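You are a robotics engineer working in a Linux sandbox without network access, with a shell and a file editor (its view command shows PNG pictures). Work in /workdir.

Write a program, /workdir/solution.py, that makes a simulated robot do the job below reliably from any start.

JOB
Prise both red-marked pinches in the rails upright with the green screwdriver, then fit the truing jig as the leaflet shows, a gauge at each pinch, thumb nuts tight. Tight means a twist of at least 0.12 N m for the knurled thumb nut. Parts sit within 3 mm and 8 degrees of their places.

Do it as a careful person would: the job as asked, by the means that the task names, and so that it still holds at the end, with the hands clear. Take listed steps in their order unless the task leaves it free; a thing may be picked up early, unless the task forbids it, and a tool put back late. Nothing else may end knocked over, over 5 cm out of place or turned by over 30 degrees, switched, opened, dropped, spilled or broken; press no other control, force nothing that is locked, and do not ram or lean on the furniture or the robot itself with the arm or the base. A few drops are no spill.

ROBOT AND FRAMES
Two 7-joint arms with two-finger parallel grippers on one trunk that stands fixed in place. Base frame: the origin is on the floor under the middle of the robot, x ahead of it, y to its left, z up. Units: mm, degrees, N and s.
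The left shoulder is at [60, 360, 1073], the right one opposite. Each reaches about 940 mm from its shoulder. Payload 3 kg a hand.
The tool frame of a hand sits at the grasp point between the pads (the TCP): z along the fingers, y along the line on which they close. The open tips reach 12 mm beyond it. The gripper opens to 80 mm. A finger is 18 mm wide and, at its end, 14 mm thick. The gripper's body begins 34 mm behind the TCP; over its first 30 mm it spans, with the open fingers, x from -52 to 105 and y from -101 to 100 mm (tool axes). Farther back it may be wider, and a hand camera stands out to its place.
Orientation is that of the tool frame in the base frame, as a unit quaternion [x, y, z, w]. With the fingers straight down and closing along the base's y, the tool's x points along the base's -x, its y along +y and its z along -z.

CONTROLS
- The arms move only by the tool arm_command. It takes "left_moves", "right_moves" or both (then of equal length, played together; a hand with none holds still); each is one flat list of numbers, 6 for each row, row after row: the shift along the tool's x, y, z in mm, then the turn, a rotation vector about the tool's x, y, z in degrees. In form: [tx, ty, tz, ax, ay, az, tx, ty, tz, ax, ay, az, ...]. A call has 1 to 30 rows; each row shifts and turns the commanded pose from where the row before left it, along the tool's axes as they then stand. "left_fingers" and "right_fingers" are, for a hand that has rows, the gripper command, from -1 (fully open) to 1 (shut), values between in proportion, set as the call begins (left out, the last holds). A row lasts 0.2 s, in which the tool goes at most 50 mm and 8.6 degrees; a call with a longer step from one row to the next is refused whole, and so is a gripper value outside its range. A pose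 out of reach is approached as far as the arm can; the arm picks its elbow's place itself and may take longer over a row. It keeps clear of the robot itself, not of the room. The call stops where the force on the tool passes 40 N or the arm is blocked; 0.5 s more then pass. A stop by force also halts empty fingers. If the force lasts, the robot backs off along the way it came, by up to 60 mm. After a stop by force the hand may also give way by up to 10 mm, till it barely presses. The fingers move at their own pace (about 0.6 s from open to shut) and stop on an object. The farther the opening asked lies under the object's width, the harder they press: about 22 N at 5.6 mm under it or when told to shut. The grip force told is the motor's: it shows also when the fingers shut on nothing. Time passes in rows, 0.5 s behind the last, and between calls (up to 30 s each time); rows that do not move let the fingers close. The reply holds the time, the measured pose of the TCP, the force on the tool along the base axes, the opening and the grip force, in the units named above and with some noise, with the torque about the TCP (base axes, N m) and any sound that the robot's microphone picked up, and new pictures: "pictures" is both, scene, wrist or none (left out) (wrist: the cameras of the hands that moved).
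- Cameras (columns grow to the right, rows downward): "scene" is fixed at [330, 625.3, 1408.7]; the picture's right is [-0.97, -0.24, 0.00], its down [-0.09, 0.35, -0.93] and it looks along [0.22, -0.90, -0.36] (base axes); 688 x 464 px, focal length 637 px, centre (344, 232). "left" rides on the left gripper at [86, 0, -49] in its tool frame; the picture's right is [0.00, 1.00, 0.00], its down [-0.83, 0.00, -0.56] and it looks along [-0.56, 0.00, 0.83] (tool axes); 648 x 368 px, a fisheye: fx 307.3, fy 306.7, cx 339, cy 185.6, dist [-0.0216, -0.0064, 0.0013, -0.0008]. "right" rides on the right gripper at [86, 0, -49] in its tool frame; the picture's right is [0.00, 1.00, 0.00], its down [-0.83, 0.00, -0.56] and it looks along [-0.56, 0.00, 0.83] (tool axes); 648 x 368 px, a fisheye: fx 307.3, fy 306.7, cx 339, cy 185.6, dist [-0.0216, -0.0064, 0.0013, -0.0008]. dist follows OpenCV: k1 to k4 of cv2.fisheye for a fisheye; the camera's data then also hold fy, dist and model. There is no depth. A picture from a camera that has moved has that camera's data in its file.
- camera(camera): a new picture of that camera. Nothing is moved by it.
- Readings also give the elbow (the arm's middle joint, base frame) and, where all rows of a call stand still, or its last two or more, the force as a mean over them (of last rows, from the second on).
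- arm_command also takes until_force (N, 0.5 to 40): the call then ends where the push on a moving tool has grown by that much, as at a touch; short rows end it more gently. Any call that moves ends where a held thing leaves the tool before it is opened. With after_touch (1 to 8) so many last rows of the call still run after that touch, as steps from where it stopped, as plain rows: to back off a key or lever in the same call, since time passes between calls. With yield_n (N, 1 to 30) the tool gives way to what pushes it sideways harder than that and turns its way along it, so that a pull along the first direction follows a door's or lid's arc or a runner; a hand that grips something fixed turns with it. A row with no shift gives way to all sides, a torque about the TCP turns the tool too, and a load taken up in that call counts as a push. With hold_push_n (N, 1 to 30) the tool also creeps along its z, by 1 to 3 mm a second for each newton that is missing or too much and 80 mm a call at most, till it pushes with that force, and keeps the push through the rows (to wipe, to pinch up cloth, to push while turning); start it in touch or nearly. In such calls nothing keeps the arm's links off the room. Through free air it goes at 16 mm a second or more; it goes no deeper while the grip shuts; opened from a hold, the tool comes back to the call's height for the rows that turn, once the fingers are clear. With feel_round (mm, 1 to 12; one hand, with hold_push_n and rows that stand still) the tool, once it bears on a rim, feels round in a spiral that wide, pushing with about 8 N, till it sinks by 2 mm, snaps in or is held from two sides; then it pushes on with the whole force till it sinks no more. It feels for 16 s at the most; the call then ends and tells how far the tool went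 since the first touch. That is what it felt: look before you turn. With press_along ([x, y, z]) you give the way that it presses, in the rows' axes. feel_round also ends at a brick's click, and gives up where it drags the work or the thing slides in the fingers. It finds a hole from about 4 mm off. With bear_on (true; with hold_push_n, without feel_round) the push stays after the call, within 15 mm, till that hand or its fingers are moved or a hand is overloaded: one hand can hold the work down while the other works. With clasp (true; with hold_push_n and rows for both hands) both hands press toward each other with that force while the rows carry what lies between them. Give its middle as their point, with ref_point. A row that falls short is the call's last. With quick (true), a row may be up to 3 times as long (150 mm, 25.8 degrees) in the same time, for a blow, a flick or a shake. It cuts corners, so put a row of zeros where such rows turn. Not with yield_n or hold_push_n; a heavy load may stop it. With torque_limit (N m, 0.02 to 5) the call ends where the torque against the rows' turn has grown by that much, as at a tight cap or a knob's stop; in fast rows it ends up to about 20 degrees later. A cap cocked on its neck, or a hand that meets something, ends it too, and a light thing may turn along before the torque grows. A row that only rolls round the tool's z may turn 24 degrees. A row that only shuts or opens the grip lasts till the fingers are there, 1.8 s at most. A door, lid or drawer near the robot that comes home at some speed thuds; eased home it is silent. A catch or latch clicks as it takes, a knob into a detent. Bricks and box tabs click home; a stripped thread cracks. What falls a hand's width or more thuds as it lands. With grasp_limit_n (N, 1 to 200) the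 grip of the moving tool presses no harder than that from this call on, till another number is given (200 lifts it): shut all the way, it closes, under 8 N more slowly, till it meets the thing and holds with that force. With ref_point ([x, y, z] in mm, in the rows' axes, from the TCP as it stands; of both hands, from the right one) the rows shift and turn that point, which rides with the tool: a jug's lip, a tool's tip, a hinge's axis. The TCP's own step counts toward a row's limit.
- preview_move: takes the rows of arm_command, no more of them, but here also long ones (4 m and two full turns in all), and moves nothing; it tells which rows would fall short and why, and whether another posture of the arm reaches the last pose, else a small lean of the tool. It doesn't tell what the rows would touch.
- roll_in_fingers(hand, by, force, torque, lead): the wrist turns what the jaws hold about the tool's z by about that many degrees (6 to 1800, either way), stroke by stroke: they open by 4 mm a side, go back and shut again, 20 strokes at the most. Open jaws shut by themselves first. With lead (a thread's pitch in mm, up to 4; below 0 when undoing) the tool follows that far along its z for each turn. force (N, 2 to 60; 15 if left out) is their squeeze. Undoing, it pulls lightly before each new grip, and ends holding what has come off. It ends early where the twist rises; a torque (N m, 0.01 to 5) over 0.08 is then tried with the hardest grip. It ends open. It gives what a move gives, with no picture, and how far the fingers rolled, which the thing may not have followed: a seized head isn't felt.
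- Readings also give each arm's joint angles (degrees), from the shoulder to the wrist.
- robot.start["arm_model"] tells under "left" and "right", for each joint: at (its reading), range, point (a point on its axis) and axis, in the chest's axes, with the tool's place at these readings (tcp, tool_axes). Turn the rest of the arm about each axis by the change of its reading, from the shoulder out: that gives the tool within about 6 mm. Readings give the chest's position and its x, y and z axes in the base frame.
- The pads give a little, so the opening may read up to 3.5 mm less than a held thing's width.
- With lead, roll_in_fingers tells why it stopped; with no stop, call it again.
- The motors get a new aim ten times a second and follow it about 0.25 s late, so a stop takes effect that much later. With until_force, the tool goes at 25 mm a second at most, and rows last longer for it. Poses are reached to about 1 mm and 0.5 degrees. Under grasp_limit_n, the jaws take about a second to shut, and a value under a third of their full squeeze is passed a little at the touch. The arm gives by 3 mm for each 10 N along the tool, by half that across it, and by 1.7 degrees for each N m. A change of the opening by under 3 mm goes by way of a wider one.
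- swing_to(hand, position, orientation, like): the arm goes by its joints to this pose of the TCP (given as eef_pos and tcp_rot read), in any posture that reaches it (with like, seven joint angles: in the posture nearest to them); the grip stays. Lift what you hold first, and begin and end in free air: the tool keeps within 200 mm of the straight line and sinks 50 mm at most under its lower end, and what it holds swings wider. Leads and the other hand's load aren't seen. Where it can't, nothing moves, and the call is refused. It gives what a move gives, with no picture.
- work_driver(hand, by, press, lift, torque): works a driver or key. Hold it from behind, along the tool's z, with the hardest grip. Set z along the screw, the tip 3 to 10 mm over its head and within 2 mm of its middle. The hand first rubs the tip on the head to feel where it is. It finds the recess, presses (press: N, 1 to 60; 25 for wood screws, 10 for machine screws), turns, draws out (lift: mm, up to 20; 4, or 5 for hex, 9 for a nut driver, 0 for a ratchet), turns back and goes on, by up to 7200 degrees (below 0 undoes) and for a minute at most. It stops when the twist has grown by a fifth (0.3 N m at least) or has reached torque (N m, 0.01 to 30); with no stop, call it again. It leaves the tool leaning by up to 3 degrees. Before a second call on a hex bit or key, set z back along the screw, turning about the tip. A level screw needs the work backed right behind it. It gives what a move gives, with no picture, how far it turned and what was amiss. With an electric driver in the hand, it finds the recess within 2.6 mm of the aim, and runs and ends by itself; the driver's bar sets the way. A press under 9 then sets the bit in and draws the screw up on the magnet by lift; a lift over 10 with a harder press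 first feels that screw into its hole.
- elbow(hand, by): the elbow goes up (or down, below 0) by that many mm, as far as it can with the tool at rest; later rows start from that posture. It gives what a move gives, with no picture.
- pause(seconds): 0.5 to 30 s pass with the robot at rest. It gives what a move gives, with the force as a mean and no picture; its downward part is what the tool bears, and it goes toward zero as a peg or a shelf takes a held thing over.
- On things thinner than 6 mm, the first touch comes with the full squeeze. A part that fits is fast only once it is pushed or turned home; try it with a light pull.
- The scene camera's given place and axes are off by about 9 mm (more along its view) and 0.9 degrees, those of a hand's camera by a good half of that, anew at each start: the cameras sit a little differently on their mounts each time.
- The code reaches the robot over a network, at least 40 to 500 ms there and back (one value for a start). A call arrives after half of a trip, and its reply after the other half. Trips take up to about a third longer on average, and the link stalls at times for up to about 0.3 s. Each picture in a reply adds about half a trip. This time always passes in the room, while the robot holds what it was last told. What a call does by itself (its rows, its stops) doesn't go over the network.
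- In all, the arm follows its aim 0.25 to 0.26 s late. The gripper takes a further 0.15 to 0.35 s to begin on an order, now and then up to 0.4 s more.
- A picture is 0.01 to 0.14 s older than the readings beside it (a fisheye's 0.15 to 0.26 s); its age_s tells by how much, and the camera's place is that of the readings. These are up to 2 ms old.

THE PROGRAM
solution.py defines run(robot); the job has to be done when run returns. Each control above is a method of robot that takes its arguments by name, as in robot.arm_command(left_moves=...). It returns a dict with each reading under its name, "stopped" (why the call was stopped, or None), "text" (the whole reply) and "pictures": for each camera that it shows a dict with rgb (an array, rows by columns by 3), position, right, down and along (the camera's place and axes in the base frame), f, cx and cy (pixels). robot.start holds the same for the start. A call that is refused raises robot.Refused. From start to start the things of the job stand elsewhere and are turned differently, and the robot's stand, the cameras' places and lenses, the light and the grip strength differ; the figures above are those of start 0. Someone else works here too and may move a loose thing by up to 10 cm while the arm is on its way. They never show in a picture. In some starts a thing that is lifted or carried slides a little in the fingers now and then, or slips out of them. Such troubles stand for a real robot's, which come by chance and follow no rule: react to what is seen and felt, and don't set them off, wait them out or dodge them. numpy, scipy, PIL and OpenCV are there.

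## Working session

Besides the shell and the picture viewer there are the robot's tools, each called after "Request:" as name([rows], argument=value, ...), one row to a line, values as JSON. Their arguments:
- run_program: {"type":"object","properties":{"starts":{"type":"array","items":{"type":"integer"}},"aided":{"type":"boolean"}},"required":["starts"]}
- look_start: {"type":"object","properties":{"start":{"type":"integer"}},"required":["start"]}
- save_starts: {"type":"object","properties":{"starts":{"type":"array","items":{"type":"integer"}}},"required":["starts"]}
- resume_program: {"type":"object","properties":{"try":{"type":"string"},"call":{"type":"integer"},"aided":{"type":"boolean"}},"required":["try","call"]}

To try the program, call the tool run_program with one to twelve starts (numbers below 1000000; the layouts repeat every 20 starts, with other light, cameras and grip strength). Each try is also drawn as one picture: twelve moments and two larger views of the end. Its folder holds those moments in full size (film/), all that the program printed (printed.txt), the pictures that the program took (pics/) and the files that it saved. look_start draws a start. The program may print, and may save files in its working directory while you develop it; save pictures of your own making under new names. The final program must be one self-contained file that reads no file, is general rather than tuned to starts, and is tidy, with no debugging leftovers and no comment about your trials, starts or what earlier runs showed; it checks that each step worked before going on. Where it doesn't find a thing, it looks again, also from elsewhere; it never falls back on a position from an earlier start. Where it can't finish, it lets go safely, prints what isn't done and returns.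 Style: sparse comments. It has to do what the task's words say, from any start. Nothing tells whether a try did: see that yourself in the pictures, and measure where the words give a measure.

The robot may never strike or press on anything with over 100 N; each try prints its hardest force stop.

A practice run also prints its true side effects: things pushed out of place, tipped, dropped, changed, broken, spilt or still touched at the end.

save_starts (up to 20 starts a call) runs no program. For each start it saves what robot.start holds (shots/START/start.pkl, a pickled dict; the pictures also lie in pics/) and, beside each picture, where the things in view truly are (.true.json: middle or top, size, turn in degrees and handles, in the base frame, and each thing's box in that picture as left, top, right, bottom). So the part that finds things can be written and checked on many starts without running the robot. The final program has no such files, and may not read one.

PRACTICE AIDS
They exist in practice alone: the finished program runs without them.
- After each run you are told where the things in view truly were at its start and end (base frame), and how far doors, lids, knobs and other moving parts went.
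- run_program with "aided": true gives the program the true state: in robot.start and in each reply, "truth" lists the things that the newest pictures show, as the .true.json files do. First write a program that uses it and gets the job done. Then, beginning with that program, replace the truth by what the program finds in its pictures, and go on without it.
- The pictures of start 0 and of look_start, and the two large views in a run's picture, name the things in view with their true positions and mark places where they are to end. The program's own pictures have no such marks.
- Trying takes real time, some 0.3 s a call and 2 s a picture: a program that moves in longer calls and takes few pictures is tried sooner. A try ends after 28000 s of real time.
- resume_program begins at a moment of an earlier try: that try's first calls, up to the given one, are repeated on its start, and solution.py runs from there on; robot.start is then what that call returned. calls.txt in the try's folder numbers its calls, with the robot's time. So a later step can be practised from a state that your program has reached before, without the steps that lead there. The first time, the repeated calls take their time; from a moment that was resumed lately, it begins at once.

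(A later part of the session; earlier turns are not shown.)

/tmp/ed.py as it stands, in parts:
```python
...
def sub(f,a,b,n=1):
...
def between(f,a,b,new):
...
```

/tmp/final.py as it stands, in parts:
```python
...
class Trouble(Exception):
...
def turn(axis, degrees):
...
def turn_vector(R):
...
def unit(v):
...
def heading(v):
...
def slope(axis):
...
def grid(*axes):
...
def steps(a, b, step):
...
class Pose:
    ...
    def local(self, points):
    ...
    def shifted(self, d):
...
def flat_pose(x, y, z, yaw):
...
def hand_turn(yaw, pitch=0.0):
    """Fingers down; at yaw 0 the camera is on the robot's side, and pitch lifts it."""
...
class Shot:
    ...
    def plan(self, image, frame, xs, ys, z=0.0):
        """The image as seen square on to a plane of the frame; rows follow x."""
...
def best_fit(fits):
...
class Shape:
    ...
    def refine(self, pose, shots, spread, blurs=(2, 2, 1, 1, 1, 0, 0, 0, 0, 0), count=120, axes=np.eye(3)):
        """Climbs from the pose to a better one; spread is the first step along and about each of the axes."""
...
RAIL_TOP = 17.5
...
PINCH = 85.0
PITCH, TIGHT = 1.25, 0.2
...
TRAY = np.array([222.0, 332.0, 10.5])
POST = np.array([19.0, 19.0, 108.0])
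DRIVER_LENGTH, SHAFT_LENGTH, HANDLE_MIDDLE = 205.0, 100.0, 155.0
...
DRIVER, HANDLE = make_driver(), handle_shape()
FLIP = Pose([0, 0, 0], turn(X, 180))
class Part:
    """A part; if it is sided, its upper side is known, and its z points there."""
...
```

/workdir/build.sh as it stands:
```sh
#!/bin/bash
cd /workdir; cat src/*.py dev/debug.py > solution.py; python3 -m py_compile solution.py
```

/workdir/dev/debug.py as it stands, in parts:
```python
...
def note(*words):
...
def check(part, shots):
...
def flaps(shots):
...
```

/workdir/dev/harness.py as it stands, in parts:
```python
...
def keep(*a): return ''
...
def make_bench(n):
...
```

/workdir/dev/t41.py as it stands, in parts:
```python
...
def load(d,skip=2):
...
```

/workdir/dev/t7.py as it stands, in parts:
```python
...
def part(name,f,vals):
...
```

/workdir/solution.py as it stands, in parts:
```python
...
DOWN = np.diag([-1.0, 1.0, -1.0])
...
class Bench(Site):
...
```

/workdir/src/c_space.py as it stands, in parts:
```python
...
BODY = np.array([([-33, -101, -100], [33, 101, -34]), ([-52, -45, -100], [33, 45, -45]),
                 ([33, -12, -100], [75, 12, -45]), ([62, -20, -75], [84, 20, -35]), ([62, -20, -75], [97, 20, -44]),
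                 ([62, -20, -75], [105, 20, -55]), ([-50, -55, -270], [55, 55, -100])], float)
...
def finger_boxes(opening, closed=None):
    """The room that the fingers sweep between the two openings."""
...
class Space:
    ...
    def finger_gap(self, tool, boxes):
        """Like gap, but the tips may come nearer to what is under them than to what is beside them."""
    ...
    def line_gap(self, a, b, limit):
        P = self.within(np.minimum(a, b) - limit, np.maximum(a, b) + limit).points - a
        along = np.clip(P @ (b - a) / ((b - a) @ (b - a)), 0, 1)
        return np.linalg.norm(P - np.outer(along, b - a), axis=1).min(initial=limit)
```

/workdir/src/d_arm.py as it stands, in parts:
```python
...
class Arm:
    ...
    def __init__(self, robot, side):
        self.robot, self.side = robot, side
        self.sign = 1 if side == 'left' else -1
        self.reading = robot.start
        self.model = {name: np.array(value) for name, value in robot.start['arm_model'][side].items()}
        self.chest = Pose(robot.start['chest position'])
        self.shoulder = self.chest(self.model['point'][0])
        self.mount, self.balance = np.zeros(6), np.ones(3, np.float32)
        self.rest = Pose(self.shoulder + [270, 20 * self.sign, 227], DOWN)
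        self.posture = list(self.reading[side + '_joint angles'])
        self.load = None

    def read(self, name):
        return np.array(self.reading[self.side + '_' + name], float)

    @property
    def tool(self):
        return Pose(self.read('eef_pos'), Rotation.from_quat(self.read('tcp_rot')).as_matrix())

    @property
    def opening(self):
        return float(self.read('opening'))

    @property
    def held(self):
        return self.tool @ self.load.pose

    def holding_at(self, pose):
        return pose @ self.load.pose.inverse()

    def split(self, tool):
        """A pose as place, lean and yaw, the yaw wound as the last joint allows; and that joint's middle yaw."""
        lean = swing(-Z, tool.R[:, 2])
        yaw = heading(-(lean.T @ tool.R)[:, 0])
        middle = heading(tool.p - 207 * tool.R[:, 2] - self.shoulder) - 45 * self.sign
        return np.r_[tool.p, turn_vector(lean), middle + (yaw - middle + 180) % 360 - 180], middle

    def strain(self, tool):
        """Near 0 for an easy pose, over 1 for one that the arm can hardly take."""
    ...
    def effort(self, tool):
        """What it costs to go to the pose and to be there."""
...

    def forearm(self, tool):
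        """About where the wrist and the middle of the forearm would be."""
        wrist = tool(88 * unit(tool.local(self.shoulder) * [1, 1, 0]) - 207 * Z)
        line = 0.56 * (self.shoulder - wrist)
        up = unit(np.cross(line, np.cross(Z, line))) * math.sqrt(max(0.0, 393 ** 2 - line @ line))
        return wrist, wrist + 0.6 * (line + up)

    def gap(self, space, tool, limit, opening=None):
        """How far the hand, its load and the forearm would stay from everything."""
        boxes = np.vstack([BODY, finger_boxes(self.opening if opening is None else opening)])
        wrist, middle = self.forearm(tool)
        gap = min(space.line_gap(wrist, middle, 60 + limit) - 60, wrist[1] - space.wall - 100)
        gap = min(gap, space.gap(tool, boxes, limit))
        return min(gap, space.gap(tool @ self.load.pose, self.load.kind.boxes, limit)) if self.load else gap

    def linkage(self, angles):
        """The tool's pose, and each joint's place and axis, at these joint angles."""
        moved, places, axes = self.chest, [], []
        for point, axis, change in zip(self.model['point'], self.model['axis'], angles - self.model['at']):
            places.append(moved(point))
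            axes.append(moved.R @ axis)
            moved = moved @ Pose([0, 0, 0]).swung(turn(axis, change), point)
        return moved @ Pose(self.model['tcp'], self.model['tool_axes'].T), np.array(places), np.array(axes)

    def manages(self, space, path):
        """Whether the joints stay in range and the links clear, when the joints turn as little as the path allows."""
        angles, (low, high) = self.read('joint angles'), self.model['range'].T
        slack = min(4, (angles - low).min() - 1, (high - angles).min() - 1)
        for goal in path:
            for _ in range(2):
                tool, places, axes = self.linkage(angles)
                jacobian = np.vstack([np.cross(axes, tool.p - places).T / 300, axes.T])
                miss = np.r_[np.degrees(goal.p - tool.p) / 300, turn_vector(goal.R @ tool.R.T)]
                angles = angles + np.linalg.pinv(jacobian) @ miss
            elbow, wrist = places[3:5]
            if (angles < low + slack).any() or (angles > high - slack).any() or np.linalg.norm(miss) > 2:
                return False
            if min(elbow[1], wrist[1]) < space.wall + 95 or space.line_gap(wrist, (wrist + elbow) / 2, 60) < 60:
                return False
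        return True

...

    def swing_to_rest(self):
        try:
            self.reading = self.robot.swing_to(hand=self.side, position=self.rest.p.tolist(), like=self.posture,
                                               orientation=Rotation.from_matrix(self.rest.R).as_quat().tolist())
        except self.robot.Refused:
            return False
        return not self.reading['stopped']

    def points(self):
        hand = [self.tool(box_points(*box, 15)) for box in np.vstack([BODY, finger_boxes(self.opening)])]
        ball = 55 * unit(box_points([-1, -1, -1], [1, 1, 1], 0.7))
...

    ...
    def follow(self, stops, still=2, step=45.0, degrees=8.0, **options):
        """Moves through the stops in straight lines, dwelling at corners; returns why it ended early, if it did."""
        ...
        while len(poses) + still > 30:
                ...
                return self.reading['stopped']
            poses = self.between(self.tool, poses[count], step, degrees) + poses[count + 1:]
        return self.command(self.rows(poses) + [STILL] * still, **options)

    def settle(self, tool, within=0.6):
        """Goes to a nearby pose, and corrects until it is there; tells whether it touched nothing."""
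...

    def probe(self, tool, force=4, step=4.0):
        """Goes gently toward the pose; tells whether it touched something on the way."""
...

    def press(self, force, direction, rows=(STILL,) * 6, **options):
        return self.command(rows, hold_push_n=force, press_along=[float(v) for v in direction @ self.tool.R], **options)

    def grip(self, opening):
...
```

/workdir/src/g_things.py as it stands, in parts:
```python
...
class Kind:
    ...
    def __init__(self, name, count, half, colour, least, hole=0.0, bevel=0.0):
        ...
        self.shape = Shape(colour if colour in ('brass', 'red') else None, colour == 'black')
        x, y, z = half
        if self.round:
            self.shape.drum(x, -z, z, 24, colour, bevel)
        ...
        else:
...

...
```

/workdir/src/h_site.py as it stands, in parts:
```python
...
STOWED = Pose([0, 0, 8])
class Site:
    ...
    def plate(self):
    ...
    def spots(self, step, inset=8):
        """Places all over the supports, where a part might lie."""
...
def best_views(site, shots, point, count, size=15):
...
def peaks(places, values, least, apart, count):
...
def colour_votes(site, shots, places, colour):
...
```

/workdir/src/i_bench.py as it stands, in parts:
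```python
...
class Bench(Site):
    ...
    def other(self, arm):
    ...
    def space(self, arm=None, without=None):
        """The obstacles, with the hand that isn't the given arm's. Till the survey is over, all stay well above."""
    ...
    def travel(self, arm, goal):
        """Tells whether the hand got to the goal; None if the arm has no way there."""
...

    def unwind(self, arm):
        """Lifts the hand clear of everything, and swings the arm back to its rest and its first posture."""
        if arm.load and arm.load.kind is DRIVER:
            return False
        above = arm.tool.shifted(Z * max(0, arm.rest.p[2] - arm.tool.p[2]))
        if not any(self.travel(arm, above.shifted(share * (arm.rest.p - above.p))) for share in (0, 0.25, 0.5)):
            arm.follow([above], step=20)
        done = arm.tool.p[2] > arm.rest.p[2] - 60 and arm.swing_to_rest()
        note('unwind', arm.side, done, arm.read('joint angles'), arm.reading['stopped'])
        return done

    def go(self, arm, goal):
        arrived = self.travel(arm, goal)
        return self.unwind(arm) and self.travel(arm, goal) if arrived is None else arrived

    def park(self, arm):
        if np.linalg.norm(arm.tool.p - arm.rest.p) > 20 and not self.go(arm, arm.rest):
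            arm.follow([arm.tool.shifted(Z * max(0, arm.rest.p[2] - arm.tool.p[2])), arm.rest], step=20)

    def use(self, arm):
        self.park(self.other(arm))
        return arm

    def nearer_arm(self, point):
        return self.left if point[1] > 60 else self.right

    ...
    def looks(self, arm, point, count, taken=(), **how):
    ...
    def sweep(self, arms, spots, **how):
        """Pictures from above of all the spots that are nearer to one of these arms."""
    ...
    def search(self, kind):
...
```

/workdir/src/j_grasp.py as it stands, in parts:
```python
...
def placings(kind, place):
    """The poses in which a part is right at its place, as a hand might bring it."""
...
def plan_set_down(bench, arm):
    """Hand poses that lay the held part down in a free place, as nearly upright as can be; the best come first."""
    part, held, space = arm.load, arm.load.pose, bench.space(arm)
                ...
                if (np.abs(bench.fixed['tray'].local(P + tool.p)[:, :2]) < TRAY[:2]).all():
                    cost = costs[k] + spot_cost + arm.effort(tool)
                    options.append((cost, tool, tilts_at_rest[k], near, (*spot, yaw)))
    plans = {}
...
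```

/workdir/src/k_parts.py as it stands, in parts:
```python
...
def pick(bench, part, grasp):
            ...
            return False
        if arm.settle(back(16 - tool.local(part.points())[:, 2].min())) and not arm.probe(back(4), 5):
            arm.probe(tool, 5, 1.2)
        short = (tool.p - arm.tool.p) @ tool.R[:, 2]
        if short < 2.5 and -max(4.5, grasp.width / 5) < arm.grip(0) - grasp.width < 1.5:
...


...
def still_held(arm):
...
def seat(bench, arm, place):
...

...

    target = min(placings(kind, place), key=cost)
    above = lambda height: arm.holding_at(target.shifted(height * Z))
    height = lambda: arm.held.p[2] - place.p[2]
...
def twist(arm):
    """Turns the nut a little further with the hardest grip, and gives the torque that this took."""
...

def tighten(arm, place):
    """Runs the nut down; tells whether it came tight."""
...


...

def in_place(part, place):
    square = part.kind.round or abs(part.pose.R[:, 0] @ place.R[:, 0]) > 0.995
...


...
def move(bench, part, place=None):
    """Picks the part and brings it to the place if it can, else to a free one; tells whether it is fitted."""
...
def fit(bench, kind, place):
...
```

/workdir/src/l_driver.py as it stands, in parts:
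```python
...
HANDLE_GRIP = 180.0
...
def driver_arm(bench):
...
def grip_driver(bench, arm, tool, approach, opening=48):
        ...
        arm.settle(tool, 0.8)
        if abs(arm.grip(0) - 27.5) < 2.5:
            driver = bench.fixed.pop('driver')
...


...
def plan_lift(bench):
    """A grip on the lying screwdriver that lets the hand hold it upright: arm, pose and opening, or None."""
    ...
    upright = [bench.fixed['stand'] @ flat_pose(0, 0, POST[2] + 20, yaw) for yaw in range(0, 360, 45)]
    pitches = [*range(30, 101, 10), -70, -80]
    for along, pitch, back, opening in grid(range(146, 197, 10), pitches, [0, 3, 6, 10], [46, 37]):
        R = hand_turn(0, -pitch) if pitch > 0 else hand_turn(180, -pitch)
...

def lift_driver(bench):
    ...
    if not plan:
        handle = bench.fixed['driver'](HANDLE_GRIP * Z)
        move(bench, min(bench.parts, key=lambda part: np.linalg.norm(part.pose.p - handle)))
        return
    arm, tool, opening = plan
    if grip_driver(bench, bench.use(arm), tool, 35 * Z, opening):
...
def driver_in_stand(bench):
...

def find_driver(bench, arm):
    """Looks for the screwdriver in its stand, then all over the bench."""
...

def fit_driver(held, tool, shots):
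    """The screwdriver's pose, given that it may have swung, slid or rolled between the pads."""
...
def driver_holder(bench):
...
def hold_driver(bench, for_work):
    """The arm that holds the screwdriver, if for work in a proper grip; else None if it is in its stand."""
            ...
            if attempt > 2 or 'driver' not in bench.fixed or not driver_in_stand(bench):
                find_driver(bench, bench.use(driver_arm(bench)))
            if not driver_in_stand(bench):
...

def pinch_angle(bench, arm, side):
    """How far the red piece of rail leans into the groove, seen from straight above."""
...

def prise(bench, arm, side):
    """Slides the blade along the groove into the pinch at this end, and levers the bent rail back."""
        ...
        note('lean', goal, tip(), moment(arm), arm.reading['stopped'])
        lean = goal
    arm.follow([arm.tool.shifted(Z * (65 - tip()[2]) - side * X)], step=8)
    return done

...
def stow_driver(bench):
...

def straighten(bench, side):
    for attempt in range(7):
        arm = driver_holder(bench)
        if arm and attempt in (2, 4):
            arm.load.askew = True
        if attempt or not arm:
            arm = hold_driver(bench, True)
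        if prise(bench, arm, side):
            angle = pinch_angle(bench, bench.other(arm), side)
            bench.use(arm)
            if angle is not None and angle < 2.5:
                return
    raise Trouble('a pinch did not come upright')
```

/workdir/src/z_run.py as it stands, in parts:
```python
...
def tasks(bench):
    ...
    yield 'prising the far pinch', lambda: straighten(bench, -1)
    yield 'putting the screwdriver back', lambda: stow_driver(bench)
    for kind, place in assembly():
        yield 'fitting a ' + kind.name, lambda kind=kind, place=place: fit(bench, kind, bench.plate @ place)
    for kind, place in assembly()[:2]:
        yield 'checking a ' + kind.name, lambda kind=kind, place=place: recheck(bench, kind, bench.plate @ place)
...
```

```bash
cd /workdir; cp -r src /workdir/data/src_024; cat dev/ed.py; cat dev/t38.py; cat > /tmp/e.py <<'E'
exec(open('/workdir/dev/ed.py').read())
# forearm
between('d_arm','    def forearm(self, tool):','    def linkage(self','''    def forearm(self, tool):
        """About where the wrist and the elbow would be, and the wrist's axis."""
        inward = tool.R @ unit(tool.local(self.shoulder) * [1, 1, 0])
        wrist = tool(-207 * Z) + 88 * inward
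        line = 0.56 * (self.shoulder - wrist)
        up = unit(np.cross(line, np.cross(Z, line))) * math.sqrt(max(0.0, 393 ** 2 - line @ line))
        return wrist, wrist + line + up, np.cross(tool.R[:, 2], inward)

    def gap(self, space, tool, limit, opening=None):
        """How far the hand, its load and the forearm would stay from everything."""
        boxes = np.vstack([BODY, finger_boxes(self.opening if opening is None else opening)])
        gap = min(space.forearm_gap(*self.forearm(tool), limit), space.gap(tool, boxes, limit))
        return min(gap, space.gap(tool @ self.load.pose, self.load.kind.boxes, limit)) if self.load else gap

''')
sub('d_arm','''            if min(elbow[1], wrist[1]) < space.wall + 95 or space.line_gap(wrist, (wrist + elbow) / 2, 60) < 60:
''','''            if elbow[1] < space.wall + 95 or space.forearm_gap(wrist, elbow, axes[5], 0) < -4:
''')
sub('c_space','''        return np.linalg.norm(P - np.outer(along, b - a), axis=1).min(initial=limit)
''','''        return np.linalg.norm(P - np.outer(along, b - a), axis=1).min(initial=limit)

    def forearm_gap(self, wrist, elbow, axis, limit):
        """The forearm bulges to one side of the wrist."""
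        gaps = [self.line_gap(end, (wrist + elbow) / 2, 60 + limit) - 60 for end in (wrist, wrist - 80 * axis)]
        return min(*gaps, wrist[1] - self.wall - 100)
''')
# follow / probe
sub('d_arm','''            poses = self.between(self.tool, poses[count], step, degrees) + poses[count + 1:]
''','''            behind = self.between(self.tool, poses[count], step, degrees)
            if len(behind) > count / 2:
                return 'blocked'
            poses = behind + poses[count + 1:]
''')
between('d_arm','    def probe(self','    def press(self','''    def probe(self, tool, force=4):
        """Goes gently toward the pose, the last of the way slowly; tells whether it touched something."""
        way = self.tool.p - tool.p
        if np.linalg.norm(way) > 7 and self.follow([tool.shifted(5 * unit(way))], 0, 4, until_force=force):
            return True
        return bool(self.follow([tool], 1, 1.2, until_force=force))

''')
sub('k_parts','''        if arm.settle(back(16 - tool.local(part.points())[:, 2].min())) and not arm.probe(back(4), 5):
            arm.probe(tool, 5, 1.2)
''','''        if arm.settle(back(16 - tool.local(part.points())[:, 2].min())):
            arm.probe(tool, 5)
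''')
# unwinding
between('d_arm','    def swing_to_rest(self','    def points(self','''    @property
    def wound(self):
        """Whether the shoulder's joints have turned against each other, toward their stops."""
        return abs(self.read('joint angles')[2]) > 100

    def swing_to(self, tool):
        """Swings to the pose in the arm's first posture; tells whether it could."""
        try:
            self.reading = self.robot.swing_to(hand=self.side, position=tool.p.tolist(), like=self.posture,
                                               orientation=Rotation.from_matrix(tool.R).as_quat().tolist())
        except self.robot.Refused as why:
            note('swing refused', why)
            return False
        return not self.reading['stopped']

''')
sub('d_arm','''        self.posture = list(''','''        self.upright = Pose(self.shoulder + [450, -280 * self.sign, 227], hand_turn(-32 * self.sign))
        self.posture = list(''')
between('i_bench','    def unwind(self, arm):','    def go(self','''    def unwind(self, arm):
        """Lifts the hand clear of everything, and swings the arm back to its first posture."""
        if arm.load and arm.load.kind is DRIVER:
            return False
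        above = arm.tool.shifted(Z * max(0, arm.rest.p[2] - arm.tool.p[2]))
        if not any(self.travel(arm, above.shifted(share * (arm.rest.p - above.p))) for share in (0, 0.25, 0.5)):
            arm.follow([above], step=20)
        if arm.tool.p[2] < arm.rest.p[2] - 60:
            return False
        if not arm.load and arm.swing_to(arm.rest):
            note('unwind', arm.side, arm.read('joint angles'))
            return True
        # With the upper arm upright, the shoulder's joints can turn back while the hand hardly moves.
        if np.linalg.norm(self.other(arm).tool.p - arm.upright.p) > 400:
            arm.follow([arm.upright], step=30)
            if arm.swing_to(arm.upright):
                note('unwind upright', arm.side, arm.read('joint angles'))
                return True
        note('unwind last', arm.side, arm.read('joint angles'), arm.reading['stopped'])
        return arm.swing_to(arm.rest)

''')
sub('i_bench','''        self.park(self.other(arm))
        return arm
''','''        self.park(self.other(arm))
        if arm.wound and not arm.load:
            self.unwind(arm)
        return arm
''')
# set-down aim
sub('j_grasp','''                    cost = costs[k] + spot_cost + arm.effort(tool)
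''','''                    beyond = np.abs(bench.fixed['tray'].local(spot + 200 * R[:, 2])[:2]) - TRAY[:2]
                    cost = costs[k] + spot_cost + arm.effort(tool) + max(0, *beyond) / 25
''')
sub('j_grasp','''    """Hand poses that lay the held part down in a free place, as nearly upright as can be; the best come first."""''',
'''    """Hand poses that lay the held part down nearly upright, not pointing over the bench's edge; the best first."""''')
# nut
sub('k_parts','''    target = min(placings(kind, place), key=cost)
''','''    strokes = (0, -45) if kind is NUT else (0,)
    target = min(placings(kind, place), key=lambda pose: sum(cost(pose @ flat_pose(0, 0, 0, yaw)) for yaw in strokes))
''')
between('k_parts','def tighten(arm, place):','def in_place(','''def roll(arm, direction, **options):
    """Turns the nut by a call's strokes and winds the open hand back; tells whether the strokes ended early."""
    tool = arm.tool
    arm.reading = arm.robot.roll_in_fingers(hand=arm.side, by=1800 * direction, lead=PITCH * direction, **options)
    stopped = arm.reading['stopped']
    note('  roll', arm.tool.p - tool.p, turn_vector(arm.tool.R @ tool.R.T), arm.read('joint angles'), stopped, arm.reading.get('fingers rolled'))
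    if not still_held(arm):
        arm.follow([Pose([*tool.p[:2], arm.tool.p[2]], tool.R)])
    return bool(stopped)


def tighten(arm):
    """Runs the nut down; tells whether it came tight."""
    for _ in range(9):
        before = arm.tool.p[2]
        if (roll(arm, 1, torque=TIGHT, force=22) or before - arm.tool.p[2] < 0.6) and twist(arm) > 0.8 * TIGHT:
            return True
    return False


def unscrew(arm):
    for _ in range(5):
        roll(arm, -1, force=30)
        if still_held(arm):
            return
    arm.grip(0)


''')
sub('k_parts','tighten(arm, place)','tighten(arm)')
sub('g_things','''        x, y, z = half
''','''        x, _, z = half
''')
E
python3 /tmp/e.py; ./build.sh
```

```text
import re
def sub(f,a,b,n=1):
    p='/workdir/'+(f if '/' in f else 'src/'+f+'.py'); s=open(p).read()
    assert s.count(a)>=1,(f,a[:60]); assert n==0 or s.count(a)==n,(f,a[:60],s.count(a))
    open(p,'w').write(s.replace(a,b))
def between(f,a,b,new):
    p='/workdir/'+(f if '/' in f else 'src/'+f+'.py'); s=open(p).read()
    i=s.index(a); j=len(s) if b is None else s.index(b,i+1)
    open(p,'w').write(s[:i]+new+s[j:])
exec(open('/workdir/dev/harness.py').read().split("if __name__")[0])
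rng=np.random.default_rng(int(sys.argv[1])); res=[]
for n,at,yaw in ((3,[-93.2,117.3,2.7],58),(7,[-115,65,3],-93)):
    b=make_bench(n); b.fixed['driver']=b.plate@Pose(at,turn(Z,yaw)@turn(Y,90))@Pose(-155*Z); p=plan_lift(b); print(n,p and (p[0].side,b.fixed['driver'].local(p[1].p),slope(p[1].R[:,2]),p[2]))
for i in range(30):
    n=rng.integers(20); b=make_bench(n); del b.fixed['driver']; Q=b.points(); Q=Q[Q[:,2]<1030]
    while 1:
        tip=b.plate([rng.normal(0,25),rng.uniform(-100,200),0]); a=rng.uniform(0,360); best=None
        for t in range(70,101,2):
            R=turn(Z,a)@turn(Y,t); P=Pose(tip,R)(DRIVER.cloud); d,k=cKDTree(P[:,:2]).query(Q[:,:2]); 
            near=d<2; low=np.array([0.]); 
            z=np.interp(Pose(tip,R).local(np.c_[Q[near,:2],0*Q[near,2]+tip[2]])[:,2],[0,99,100,205],[4,4,14,14])
            axis=tip[2]+Pose(tip,turn(Z,a)).local(Q[near])[:,0]/np.tan(np.radians(t))
            up=max((Q[near,2]+z-axis).max(initial=-99),960-P[:,2].min()); pose=Pose(tip+up*Z,R)
            if best is None or pose(135*Z)[2]<best(135*Z)[2]: best=pose
        L=b.plate.local(best(np.outer([0,205],Z)))
        if (L[:,0]>-140).all() and (L[:,0]<95).all() and np.hypot(*(L[1,:2]-[30,225]))>50: break
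    b.fixed['driver']=best; t=time.time(); p=plan_lift(b)
    print(n,int(a),L[1].astype(int),p and (p[0].side,int(np.degrees(np.arccos(-p[1].R[:,2]@best.R[:,2])))),'%.0fs'%(time.time()-t),end=' | ',flush=True)
```

```bash
cd /workdir; grep -h "lean" data/r024/*/log.txt | sed -E 's/  */ /g; s/\[ /[/g' | awk '$3==22 || $3==0' | head -12;  grep -h " lean " data/r02[1-4]/*/log.txt | sed -E 's/[][]/ /g' | awk '{print $6}' | sort -n | awk '{a[NR]=$1} END{print a[1],a[int(NR/2)],a[int(NR*.95)],a[NR-8],a[NR]}'
cat > /tmp/e.py <<'E'
exec(open('/workdir/dev/ed.py').read())
between('l_driver','def pinch_angle(','def prise(','''def stands_upright(bench, side):
    """Looks from straight above whether the red piece of rail still leans into the groove."""
    across, along = steps(-6, 8, 0.1), side * PINCH + steps(-11, 11, 1)
    pinch = bench.plate([0, side * PINCH, RAIL_TOP])
    for arm in (bench.right, bench.left):
        for shot in bench.looks(bench.use(arm), pinch, 1, slants=(0, 15), distances=(130, 170)):
            redness = shot.rgb @ np.float32([1, -0.5, -0.5])
            red = np.median(shot.plan(redness, bench.plate, -side * across, along, RAIL_TOP), 1)
            edge = across[np.argmax(red > red.max() / 2)]
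            note('pinch', side, round(edge, 2), round(red.max()), bench.plate.local(shot.eye.p), flaps([shot]))
            if red.max() > 15 and math.degrees((3.0 - edge) / (RAIL_TOP - 3)) < 2.5:
                return True
    return False


''')
sub('l_driver','''        lean = goal
    arm.follow(''','''        lean = goal
    done = done and still_held(arm) and tip()[2] < 13
    arm.follow(''')
between('l_driver','def straighten(',None,'''def straighten(bench, side):
    for attempt in range(7):
        arm = driver_holder(bench)
        if arm and attempt in (2, 4):
            arm.load.askew = True
        if attempt or not arm:
            arm = hold_driver(bench, True)
        if prise(bench, arm, side):
            return
    raise Trouble('the blade could not be worked into a pinch')


def check_pinch(bench, side):
    for _ in range(4):
        if stands_upright(bench, side):
            return
        straighten(bench, side)
        stow_driver(bench)
    raise Trouble('a pinch did not come upright')
''')
sub('z_run','''lambda: stow_driver(bench)
''','''lambda: stow_driver(bench)
    yield 'checking the near pinch', lambda: check_pinch(bench, 1)
    yield 'checking the far pinch', lambda: check_pinch(bench, -1)
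''')
between('l_driver','def find_driver(','def fit_driver(','''def lying_drivers(bench, shots):
    """The likely poses of the fallen screwdriver's handle, the best first."""
    turns = np.array([turn(Z, yaw) @ turn(Y, tilt) for yaw, tilt in grid(range(0, 360, 10), [100, 90, 80, 65, 45, 25])])
    places, fits = np.vstack([bench.spots(5, 18) + z * Z for z in (20, 45, 80)]), []
    for peak in peaks(places, colour_votes(bench, shots, places, 'green'), 0.6, 40, 8):
        near = peak + grid(steps(-30, 30, 10), steps(-30, 30, 10), [-8, 8])
        fits.append(HANDLE.search(near, turns, best_views(bench, shots, peak, 4), [5] * 6, 5, 4))
        note('  lying?', bench.plate.local(peak), round(fits[-1][0], 2), bench.plate.local(fits[-1][1].p), fits[-1][1].R[:, 2])
    keep(shots, 'lying', bench.plate)
    return [pose for score, pose in sorted(fits, key=lambda fit: -fit[0])[:4] if score > -0.1]


def handle_poses(bench, arm):
    """Where the handle may be, as close looks show it: in the stand, where it last lay, or anywhere on the bench."""
    last, stowed = bench.fixed.get('driver'), bench.fixed['stand'] @ STOWED

    def closer(pose):
        bench.fixed['driver'] = pose @ Pose(-HANDLE_MIDDLE * Z)
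        shots = bench.looks(bench.use(arm), pose.p, 3, distances=(200, 240))
        score, pose = best_fit(HANDLE.refine(start, shots, [3] * 6) for start in (pose, pose @ FLIP))
        axis = pose.R[:, 2]
        note('  close', round(score, 2), bench.plate.local(pose.p), axis, check(Part(DRIVER, pose @ Pose(-52.5 * Z)), shots), keep(shots, 'close', pose))
        return score - 0.2, Pose(pose.p, turn(Z, heading(axis)) @ turn(Y, math.degrees(math.acos(axis[2]))))

    if last and not driver_in_stand(bench):
        yield closer(last @ Pose(HANDLE_MIDDLE * Z))
    bench.fixed['driver'] = stowed
    shots = bench.looks(bench.use(arm), stowed(HANDLE_MIDDLE * Z), 3, slants=(40,), distances=(230, 280))
    places = stowed(np.outer(steps(0, 100, 4) + HANDLE_MIDDLE, Z))
    score, pose = HANDLE.search(places, stowed.R[None], shots, [1, 1, 2, 0, 0, 0])
    note('in stand?', round(score, 2), stowed.local(pose.p), keep(shots, 'stand', stowed))
    yield score + 0.05, pose
    for slant in (0, 25):
        yield from map(closer, lying_drivers(bench, bench.sweep(bench.arms, bench.spots(125, 40), slants=(slant, 20))))


def find_driver(bench):
    bench.surveyed = False
    pose = next((pose for margin, pose in handle_poses(bench, driver_arm(bench)) if margin > 0), None)
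    if not pose:
        raise Trouble('the screwdriver slipped from the hand and was not found')
    bench.fixed['driver'], bench.surveyed = pose @ Pose(-HANDLE_MIDDLE * Z), True


''')
sub('l_driver','find_driver(bench, bench.use(driver_arm(bench)))','find_driver(bench)',2)
sub('l_driver','''    pitches = [*range(30, 101, 10), -70, -80]
    for along, pitch, back, opening in grid(range(146, 197, 10), pitches, [0, 3, 6, 10], [46, 37]):''','''    pitches = [*range(30, 101, 10), *range(-100, -59, 10)]
    for along, pitch, back, opening in grid([120, *range(146, 197, 10)], pitches, [0, 3, 6, 10], [46, 37]):''')
sub('l_driver','if abs(arm.grip(0) - 27.5) < 2.5:','if 19 < arm.grip(0) < 30:')
sub('l_driver','''        handle = bench.fixed['driver'](HANDLE_GRIP * Z)
        move(bench, min(bench.parts, key=lambda part: np.linalg.norm(part.pose.p - handle)))
        return
''','''        distance = lambda part: np.linalg.norm(part.pose.p - bench.fixed['driver'](HANDLE_MIDDLE * Z))
        for part in sorted((part for part in bench.parts if distance(part) < 100), key=distance)[:1]:
            move(bench, part)
        return
''')
E
python3 /tmp/e.py; ./build.sh; grep -h "in stand" data/r024/*/log.txt | grep -v "\-0.[45]" | awk '{print $4}' | tr '\n' ' '
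cat > dev/t38.py <<'E'
exec(open('/workdir/dev/harness.py').read().split("if __name__")[0])
rng=np.random.default_rng(int(sys.argv[1])); res=[]
def lay(b,tip,a):
    Q=b.points(); Q=Q[Q[:,2]<1075]; best=None
    for t in range(50,101,2):
        R=turn(Z,a)@turn(Y,t); P=Pose(tip,R)(DRIVER.cloud); d,k=cKDTree(P[:,:2]).query(Q[:,:2]); near=d<2
        z=np.interp(Pose(tip,R).local(np.c_[Q[near,:2],0*Q[near,2]+tip[2]])[:,2],[0,99,100,205],[4,4,14,14])
        axis=tip[2]+Pose(tip,turn(Z,a)).local(Q[near])[:,0]/np.tan(np.radians(t))
        up=max((Q[near,2]+z-axis).max(initial=-99),960-P[:,2].min()); pose=Pose(tip+up*Z,R)
        if best is None or pose(135*Z)[2]<best(135*Z)[2]: best=pose
    return best
for n,at,yaw in ((17,[10,289,3],5),):
    b=make_bench(n); b.fixed['driver']=b.plate@Pose(at,turn(Z,yaw)@turn(Y,88))@Pose(-155*Z); p=plan_lift(b); print(n,p and (p[0].side,b.fixed['driver'].local(p[1].p),slope(p[1].R[:,2]),p[2]))
for i in range(int(sys.argv[2])):
    n=rng.integers(20); b=make_bench(n); del b.fixed['driver']
    while 1:
        tip=b.plate([rng.normal(0,45),rng.uniform(-100,290),0]); a=rng.uniform(0,360)
        L=b.plate.local(tip+np.outer([0,205],turn(Z,a)@X))
        if not((L[:,0]>-135).all() and (L[:,0]<95).all() and (L[:,1]<300).all()): continue
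        best=lay(b,tip,a); L=b.plate.local(best(np.outer([0,205],Z)))
        if L[:,2].max()<70: break
    b.fixed['driver']=best; t=time.time(); p=plan_lift(b)
    print(n,int(a),L[1].astype(int),p and (p[0].side[0],int(best.local(p[1].p)[2]),int(np.degrees(np.arccos(-p[1].R[:,2]@best.R[:,2])))),'%.0fs'%(time.time()-t),end=' | ',flush=True)
E
export OMP_NUM_THREADS=1; timeout 500 python3 -u dev/t38.py 1 40 > /tmp/o1 & timeout 500 python3 -u dev/t38.py 2 40 > /tmp/o2; wait; cat /tmp/o1 /tmp/o2
```

```text
 243 lean 22 [5.4 84.2 5.3] M 0.97 F 12.4 None
 249 lean 22 [4.8 83.9 4.3] M 1.13 F 12.1 None
 252 lean 0 [1.5 85.8 2.5] M -0.08 F 12.3 None
 304 lean 22 [-4. -83.7 5. ] M -1.15 F 10.7 None
 310 lean 22 [-3.8 -83.5 4. ] M -1.00 F 11.8 None
 314 lean 0 [-0.8 -85.4 2.7] M 0.07 F 11.2 None
 255 lean 22 [5.6 84.1 4.8] M 1.11 F 11.5 None
 261 lean 22 [5. 83.7 3.6] M 0.83 F 11.0 None
 264 lean 0 [1.1 84.9 1.7] M -0.06 F 8.0 None
 321 lean 22 [-4.8 -85. 4.8] M -1.00 F 12.0 None
 327 lean 22 [-4.7 -84.7 3.9] M -0.79 F 11.6 None
 330 lean 0 [-1.3 -85.7 2.3] M -0.06 F 10.7 None
1. 4.1 8.5 8.6 8.8
0.29 0.29 0.27 0.3 0.3 0.3 0.31 0.29 0.26 17 None
9 118 [-96 288   2] ('l', 166, 70) 1s | 10 283 [ 74 -32  14] None 4s | 17 230 [-122 -173   21] ('l', 175, 40) 1s | 3 242 [ -60 -272   27] ('r', 165, 70) 1s | 9 297 [  38 -255   42] ('r', 165, 50) 1s | 18 114 [-111  232    2] ('r', 166, 59) 1s | 0 261 [ -37 -151   26] ('r', 166, 70) 1s | 13 251 [-58   6  17] ('r', 166, 89) 2s | 15 239 [-103 -111   10] ('l', 165, 50) 1s | 2 112 [-51 208  15] ('l', 120, 100) 3s | 18 284 [76  3 14] None 4s | 11 47 [ 86 132  21] ('l', 120, 70) 3s | 18 276 [  46 -186   25] ('r', 166, 89) 3s | 10 83 [-17 256   1] ('l', 119, 100) 3s | 1 269 [  35 -191   34] ('r', 166, 59) 1s | 16 258 [ -39 -244   28] ('r', 176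, 59) 1s | 19 62 [85 97 10] ('r', 118, 100) 6s | 5 286 [23 81 45] ('l', 165, 30) 1s | 6 95 [-69 205  11] ('l', 146, 89) 2s | 13 266 [  -2 -266   29] ('r', 175, 40) 1s | 10 77 [ 53 129  28] ('l', 146, 80) 3s | 13 290 [  -7 -279   27] ('r', 165, 50) 2s | 17 249 [-84 -30  11] ('r', 167, 59) 3s | 15 233 [-106  105    2] ('l', 166, 59) 3s | 3 76 [ 20 119  31] ('l', 165, 80) 2s | 11 296 [  82 -169    7] ('r', 118, 100) 6s | 7 187 [-127   64    1] ('l', 185, 50) 3s | 14 224 [-105  -95   13] ('l', 166, 59) 2s | 14 127 [-70 142  28] ('r', 195, 30) 1s | 9 299 [20  2 62] ('r', 165, 30) 2s | 18 256 [ -40 -189   22] ('r', 166, 80) 1s | 7 130 [-127  176    1] ('r', 165, 59) 2s | 8 58 [94 75 21] None 4s | 11 103 [-83 252   1] ('l', 198, 70) 2s | 2 260 [-29 -17  67] ('r', 165, 59) 1s | 19 135 [-125   80    4] ('r', 165, 50) 2s | 14 281 [  51 -185   21] ('r', 166, 100) 3s | 9 111 [-86 151  22] ('l', 156, 59) 1s | 17 285 [   0 -244   28] ('r', 176, 39) 2s | 10 268 [   5 -205   28] ('r', 175, 59) 1s | 17 None
16 236 [ -76 -161   21] ('l', 166, 50) 1s | 5 140 [-134  295   14] ('l', 165, 59) 1s | 0 318 [  83 -155   16] ('r', 145, 80) 2s | 3 65 [ 49 150  22] ('l', 119, 59) 2s | 15 299 [  18 -268   35] ('r', 166, 29) 1s | 12 282 [31 61 31] ('l', 167, 50) 1s | 1 297 [  61 -277   34] ('r', 185, 30) 1s | 0 312 [ 93 101  23] None 2s | 4 223 [-112 -139   17] ('l', 155, 50) 1s | 15 289 [  65 -115   29] ('r', 146, 89) 3s | 17 294 [  94 -104   11] None 6s | 16 249 [-93 -46   3] ('l', 195, 59) 2s | 6 140 [-122   87   28] ('r', 165, 29) 1s | 17 255 [-111   76    2] ('l', 165, 59) 1s | 2 234 [ -74 -148   20] ('r', 166, 70) 1s | 14 284 [  10 -293   27] ('r', 155, 40) 1s | 13 257 [ -11 -192   23] ('r', 166, 70) 1s | 14 268 [ -97 -275   27] ('r', 166, 40) 1s | 12 64 [ 90 144  23] ('l', 118, 100) 5s | 0 96 [-37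 266   4] ('l', 197, 50) 2s | 2 272 [ -27 -279   41] ('r', 175, 30) 2s | 14 280 [  20 -175   31] ('r', 166, 39) 2s | 5 198 [-122  115    3] ('l', 186, 50) 3s | 16 313 [  59 -207   35] ('r', 146, 40) 2s | 7 219 [-126 -178   21] ('l', 165, 40) 2s | 8 232 [-68 -19  16] ('l', 186, 59) 2s | 1 264 [-17  87  43] ('l', 166, 29) 1s | 13 268 [  30 -176   31] ('r', 166, 59) 1s | 19 69 [ 58 126  14] ('r', 155, 100) 5s | 0 270 [ -60 -238   27] ('r', 166, 39) 1s | 15 263 [-65 -27  14] ('l', 197, 50) 2s | 16 253 [-125 -162   13] ('r', 166, 80) 1s | 1 120 [-122  259    1] ('l', 166, 80) 1s | 0 276 [ 69 -25   3] None 3s | 9 242 [ -65 -108   13] ('l', 166, 49) 1s | 10 51 [ 75 118  24] ('l', 120, 59) 2s | 4 54 [ 92 108  28] ('l', 119, 80) 4s | 9 302 [  85 -127    8] None 4s | 3 245 [ -90 -223   28] ('l', 155, 40) 1s | 13 79 [ 89 223   8] None 5s | 
```

```bash
cd /workdir; cat > /tmp/a.py <<'E'
exec(open('/workdir/dev/harness.py').read().split("if __name__")[0])
b=make_bench(17); lying=b.plate@Pose([10,289,3],turn(Z,5)@turn(Y,88))@Pose(-155*Z); del b.fixed['driver']; space=b.space()
upright = [b.fixed['stand'] @ flat_pose(0, 0, POST[2] + 20, yaw) for yaw in range(0, 360, 45)]
for along in (108,114,120):
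  for pitch in (90,100,110,-90,-100,-110):
    R = hand_turn(0, -pitch) if pitch > 0 else hand_turn(180, -pitch)
    grip=Pose(along*Z-3*R[:,2],R); tool=lying@grip; a=b.left
    print(along,pitch,'strain %.2f up %.2f finger %.1f body %.1f above %.1f'%(a.strain(tool),min(a.strain(p@grip) for p in upright),space.finger_gap(tool,finger_boxes(37,28)),space.gap(tool,BODY,30),a.gap(space,tool.shifted(50*Z),30,37)))
E
python3 /tmp/a.py
```

```text
108 90 strain 0.47 up 0.00 finger -5.5 body -0.1 above 4.9
108 100 strain 0.81 up 0.00 finger -5.5 body 3.3 above 13.5
108 110 strain 1.14 up 0.00 finger -5.4 body 10.1 above 23.8
108 -90 strain 0.47 up 0.00 finger -5.5 body 9.1 above 9.1
108 -100 strain 0.81 up 0.00 finger -5.5 body 16.2 above 16.2
108 -110 strain 1.14 up 0.00 finger -5.4 body 24.0 above 24.1
114 90 strain 0.42 up 0.00 finger -5.8 body -0.1 above 3.1
114 100 strain 0.77 up 0.00 finger -5.8 body -0.1 above 10.2
114 110 strain 1.09 up 0.00 finger -5.8 body 7.8 above 18.1
114 -90 strain 0.42 up 0.00 finger -5.8 body 3.1 above 3.1
114 -100 strain 0.77 up 0.00 finger -5.8 body 10.2 above 10.2
114 -110 strain 1.09 up 0.00 finger -5.8 body 18.0 above 18.1
120 90 strain 0.38 up 0.00 finger -5.7 body -2.8 above -2.8
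120 100 strain 0.72 up 0.00 finger -5.9 body -0.1 above 4.3
120 110 strain 1.04 up 0.00 finger -6.1 body 1.8 above 12.3
120 -90 strain 0.38 up 0.00 finger -5.7 body -2.8 above -2.8
120 -100 strain 0.72 up 0.00 finger -5.9 body 4.2 above 4.3
120 -110 strain 1.04 up 0.00 finger -6.1 body 12.0 above 12.3
```

```bash
cd /workdir; cat > /tmp/e.py <<'E'
exec(open('/workdir/dev/ed.py').read())
sub('l_driver','grid([120, *range(146, 197, 10)]','grid([112, 120, *range(146, 197, 10)]')
E
python3 /tmp/e.py; ./build.sh; timeout 100 python3 -u dev/t38.py 1 0; cat > dev/hook_unwind.py <<'E'


def run(robot):
    b = Bench(robot)
    T = {t['name']: np.array(t['centre']) for t in robot.start['truth']}
    o = T['green flat screwdriver'] * [1, 1, 0] + [-30, -225, 972]
    b.fixed = dict(plate=Pose(o), leaflet=Pose(o + [99, -20, -12]), stand=Pose(o + [30, 225, -12]), tray=Pose(o + [80.5, -20, -12]), board=Pose(o + [-22, -238, -12]))
    b.fixed['driver'] = b.fixed['stand'] @ STOWED
    b.surveyed = True
    for arm in b.arms:
        b.use(arm)
        s = arm.sign
        for loaded in (False, True):
            for goal, like in ((Pose([390, 216 * s, 1100], hand_turn(-60 * s)), [-134.8 * s, 38.3, 154.4 * s, 150, -13.4 * s, 46.3, -30.4]),
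                               (Pose([350, 330 * s, 1100], hand_turn(0)), [134.8 * s, 38.3, -154.4 * s, 150, 0, 46.3, 0])):
                arm.follow([arm.upright])
                nominal, arm.posture = arm.posture, [v * (j in (0, 2)) * 0.9 + (j not in (0, 2)) * w for j, (v, w) in enumerate(zip(like, arm.read('joint angles')))]
                ok = arm.swing_to(arm.upright)
                arm.posture = nominal
                arm.follow([goal.shifted(200 * Z), goal])
                print(arm.side, 'flip', ok, arm.read('joint angles'), arm.wound)
                arm.load = Part(SPACER, Pose([0, 0, 9], DOWN)) if loaded else None
                t = arm.reading['time_s']
                print('   unwind', b.unwind(arm), arm.read('joint angles'), arm.tool.p, round(arm.reading['time_s'] - t))
                arm.load = None
    print(open('log.txt').read()[-2500:])
E
cat dev/hook_unwind.py >> solution.py
```

```text
17 None
```

Request:
run_program(starts=[118], aided=true)

```text
start 118: the program ran to its end; ended at 175 s after 67 calls; force stops 0; side effects: none; picture: runs/025_start118/film.png
truly, at the start (base frame, mm): groove gauge middle [496.0, -194.0, 973.0], turned 70.0 degrees; groove gauge middle [524.0, -379.0, 973.0], turned -22.0 degrees; spacer middle [580.0, -328.0, 964.0], turned 25.0 degrees; spacer middle [410.0, -111.0, 976.0], turned 26.0 degrees; ball roller middle [356.0, 68.0, 965.0], turned -116.0 degrees; ball roller middle [440.0, -384.0, 965.0], turned -59.0 degrees; spacer middle [527.0, -284.0, 969.0], turned -93.0 degrees; spacer middle [321.0, -187.0, 964.0], turned 50.0 degrees; roller bridge middle [388.0, 216.0, 964.0], turned 27.0 degrees; knurled thumb nut middle [399.0, -298.0, 986.0], turned -168.0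 degrees; knurled thumb nut middle [440.0, -323.0, 986.0], turned -90.0 degrees; green flat screwdriver middle [470.0, 175.0, 1070.0], turned 47.0 degrees; jig leaflet middle [635.0, -70.0, 1093.0], turned -90.0 degrees; near pinched rail middle [438.0, 35.0, 982.0], turned to 18.0 degrees (shut -2.0, open 24.0); far pinched rail middle [442.0, -135.0, 982.0], turned to 18.0 degrees (shut -2.0, open 24.0); bottom left small parts cabinet drawer middle [921.0, 86.0, 1240.0], slid to 0.0 (shut 0.0, open 125.0)
truly, at the end (base frame, mm): groove gauge middle [496.0, -194.0, 973.0], turned 70.0 degrees; groove gauge middle [524.0, -379.0, 973.0], turned -22.0 degrees; spacer middle [580.0, -328.0, 964.0], turned 25.0 degrees; spacer middle [410.0, -111.0, 976.0], turned 26.0 degrees; ball roller middle [356.0, 68.0, 965.0], turned -116.0 degrees; ball roller middle [440.0, -384.0, 965.0], turned -59.0 degrees; spacer middle [527.0, -284.0, 969.0], turned -93.0 degrees; spacer middle [321.0, -187.0, 964.0], turned 50.0 degrees; roller bridge middle [388.0, 216.0, 964.0], turned 27.0 degrees; knurled thumb nut middle [399.0, -298.0, 986.0], turned -168.0 degrees; knurled thumb nut middle [440.0, -323.0, 986.0], turned -90.0 degrees; jig leaflet middle [635.0, -70.0, 1093.0], turned -90.0 degrees; green flat screwdriver middle [470.0, 175.0, 1070.0], turned 47.0 degrees; far pinched rail middle [442.0, -135.0, 982.0], turned to 18.0 degrees (shut -2.0, open 24.0); near pinched rail middle [438.0, 35.0, 982.0], turned to 18.0 degrees (shut -2.0, open 24.0); vice jaw middle [208.0, 550.0, 970.0], slid to 0.0 (shut 0.0, open 80.0)
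truly, parts that move: near pinched rail turns from -2 (shut) to 24 (open) degrees: 18 at the start, 18 to 18 on the way, 18 at the end; far pinched rail turns from -2 (shut) to 24 (open) degrees: 18 at the start, 18 to 18 on the way, 18 at the end; bottom left small parts cabinet drawer slides from 0 (shut) to 125 (open) mm: 0 at the start, 0 to 0 on the way, 0 at the end; top tool cabinet drawer slides from 0 (shut) to 375 (open) mm: 0 at the start, 0 to 0 on the way, 0 at the end; vice jaw slides from 0 (shut) to 80 (open) mm: 0 at the start, 0 to 0 on the way, 0 at the end
ute left [-49.2 265.8 328.1] [ -0.4  -0.2   0.  -60.3] 0 [-129.2   38.3  156.1  147.6  -15.4   68.7  -22.9]
  55 elbow left [  -0.5  487.2 1367.9] [ -11.4  469.8 1374.5] [-136.1   36.8  162.   147.8  -11.3   67.7  -26.5] None
  55 no route left [-64.4 306.9 328.1] [ -0.4  -0.2   0.  -60.3] 0 [-136.1   36.8  162.   147.8  -11.3   67.7  -26.5]
  55 elbow left [ -13.5  466.2 1373.1] [ -11.4  469.8 1374.5] [-136.    36.8  162.   147.8  -11.3   67.7  -26.5] None
  55 no route left [-79.6 348.  328.1] [ -0.4  -0.2   0.  -60.3] 0 [-136.    36.8  162.   147.8  -11.3   67.7  -26.5]
  67 unwind upright left [ 48.3  -3.2 -15.6  88.4  -1.   94.6   0.6]
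  80 elbow left [ -85.1  134.4 1259.2] [-127.8  268.4 1324.5] [ 161.1   53.1 -159.5  155.9   16.6   76.2  -10.3] None
  80 no route left [-90.7 379.8 328.1] [0.1 0.2 0.  0.1] 0 [ 161.1   53.1 -159.5  155.9   16.6   76.2  -10.3]
  80 elbow left [-125.9  266.  1324.7] [-126.   264.2 1325.9] [ 161.    53.1 -159.4  155.9   16.6   76.2  -10.4] None
  80 no route left [-95.6 392.4 328.1] [0.1 0.2 0.  0.1] 0 [ 161.    53.1 -159.4  155.9   16.6   76.2  -10.4]
  80 elbow left [-125.7  265.6 1324.6] [-126.   264.2 1325.9] [ 161.    53.1 -159.4  155.9   16.6   76.2  -10.4] None
  80 no route left [-100.4  405.   328.1] [0.1 0.2 0.  0.1] 0 [ 161.    53.1 -159.4  155.9   16.6   76.2  -10.4]
  93 unwind upright left [ 53.2  -3.2 -20.4  88.2  -1.2  94.9   0.6]
 110 elbow right [ -85.7 -159.2 1285.7] [ -83.9 -268.5 1352. ] [ 163.2   42.9 -145.6  146.6   23.7   72.2  -57.5] None
 113 unwind right [ -7.1 -47.3   1.6 125.5   1.  101.8  -5.7]
 129 !! right stopped in row 8 (right hand): the arm was blocked (forearm on something outside); the commanded pose is now t [ 366.  -304.5 1298.6] [ 55.8 -48.3 -24.6 121.4 -18.7 103.1  31.1]
 129 elbow right [ -16.3 -533.  1339.3] [ -78.4 -409.9 1367.2] [ 17.5 -41.3  -4.2 122.4  -2.8  98.4  10.7] None
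 132 unwind right [ -7.  -47.5   1.4 125.7   1.1 101.7  -5.9]
 144 elbow right [ -86.  -159.  1285.3] [ -85.7 -269.  1349.6] [ 163.2   42.9 -145.5  146.5   23.8   72.6  -57.6] None
 151 unwind upright right [31.  -3.   0.9 88.1  0.1 94.8 -0.3]
 164 !! right stopped in row 9 (right hand): the arm was blocked; the commanded pose is now the measured one [ 358.9 -318.7 1298.6] [-127.3   49.6  156.4  122.3  -18.5  103.7   30.6]
 164 elbow right [ -30.  -532.2 1335.4] [ -60.9 -482.4 1349.9] [-142.1   45.7  163.4  122.9  -12.2  100.9   22.1] None
 170 unwind upright right [ 6.2 -3.2 24.7 88.2  1.3 94.9 -1.1]
```

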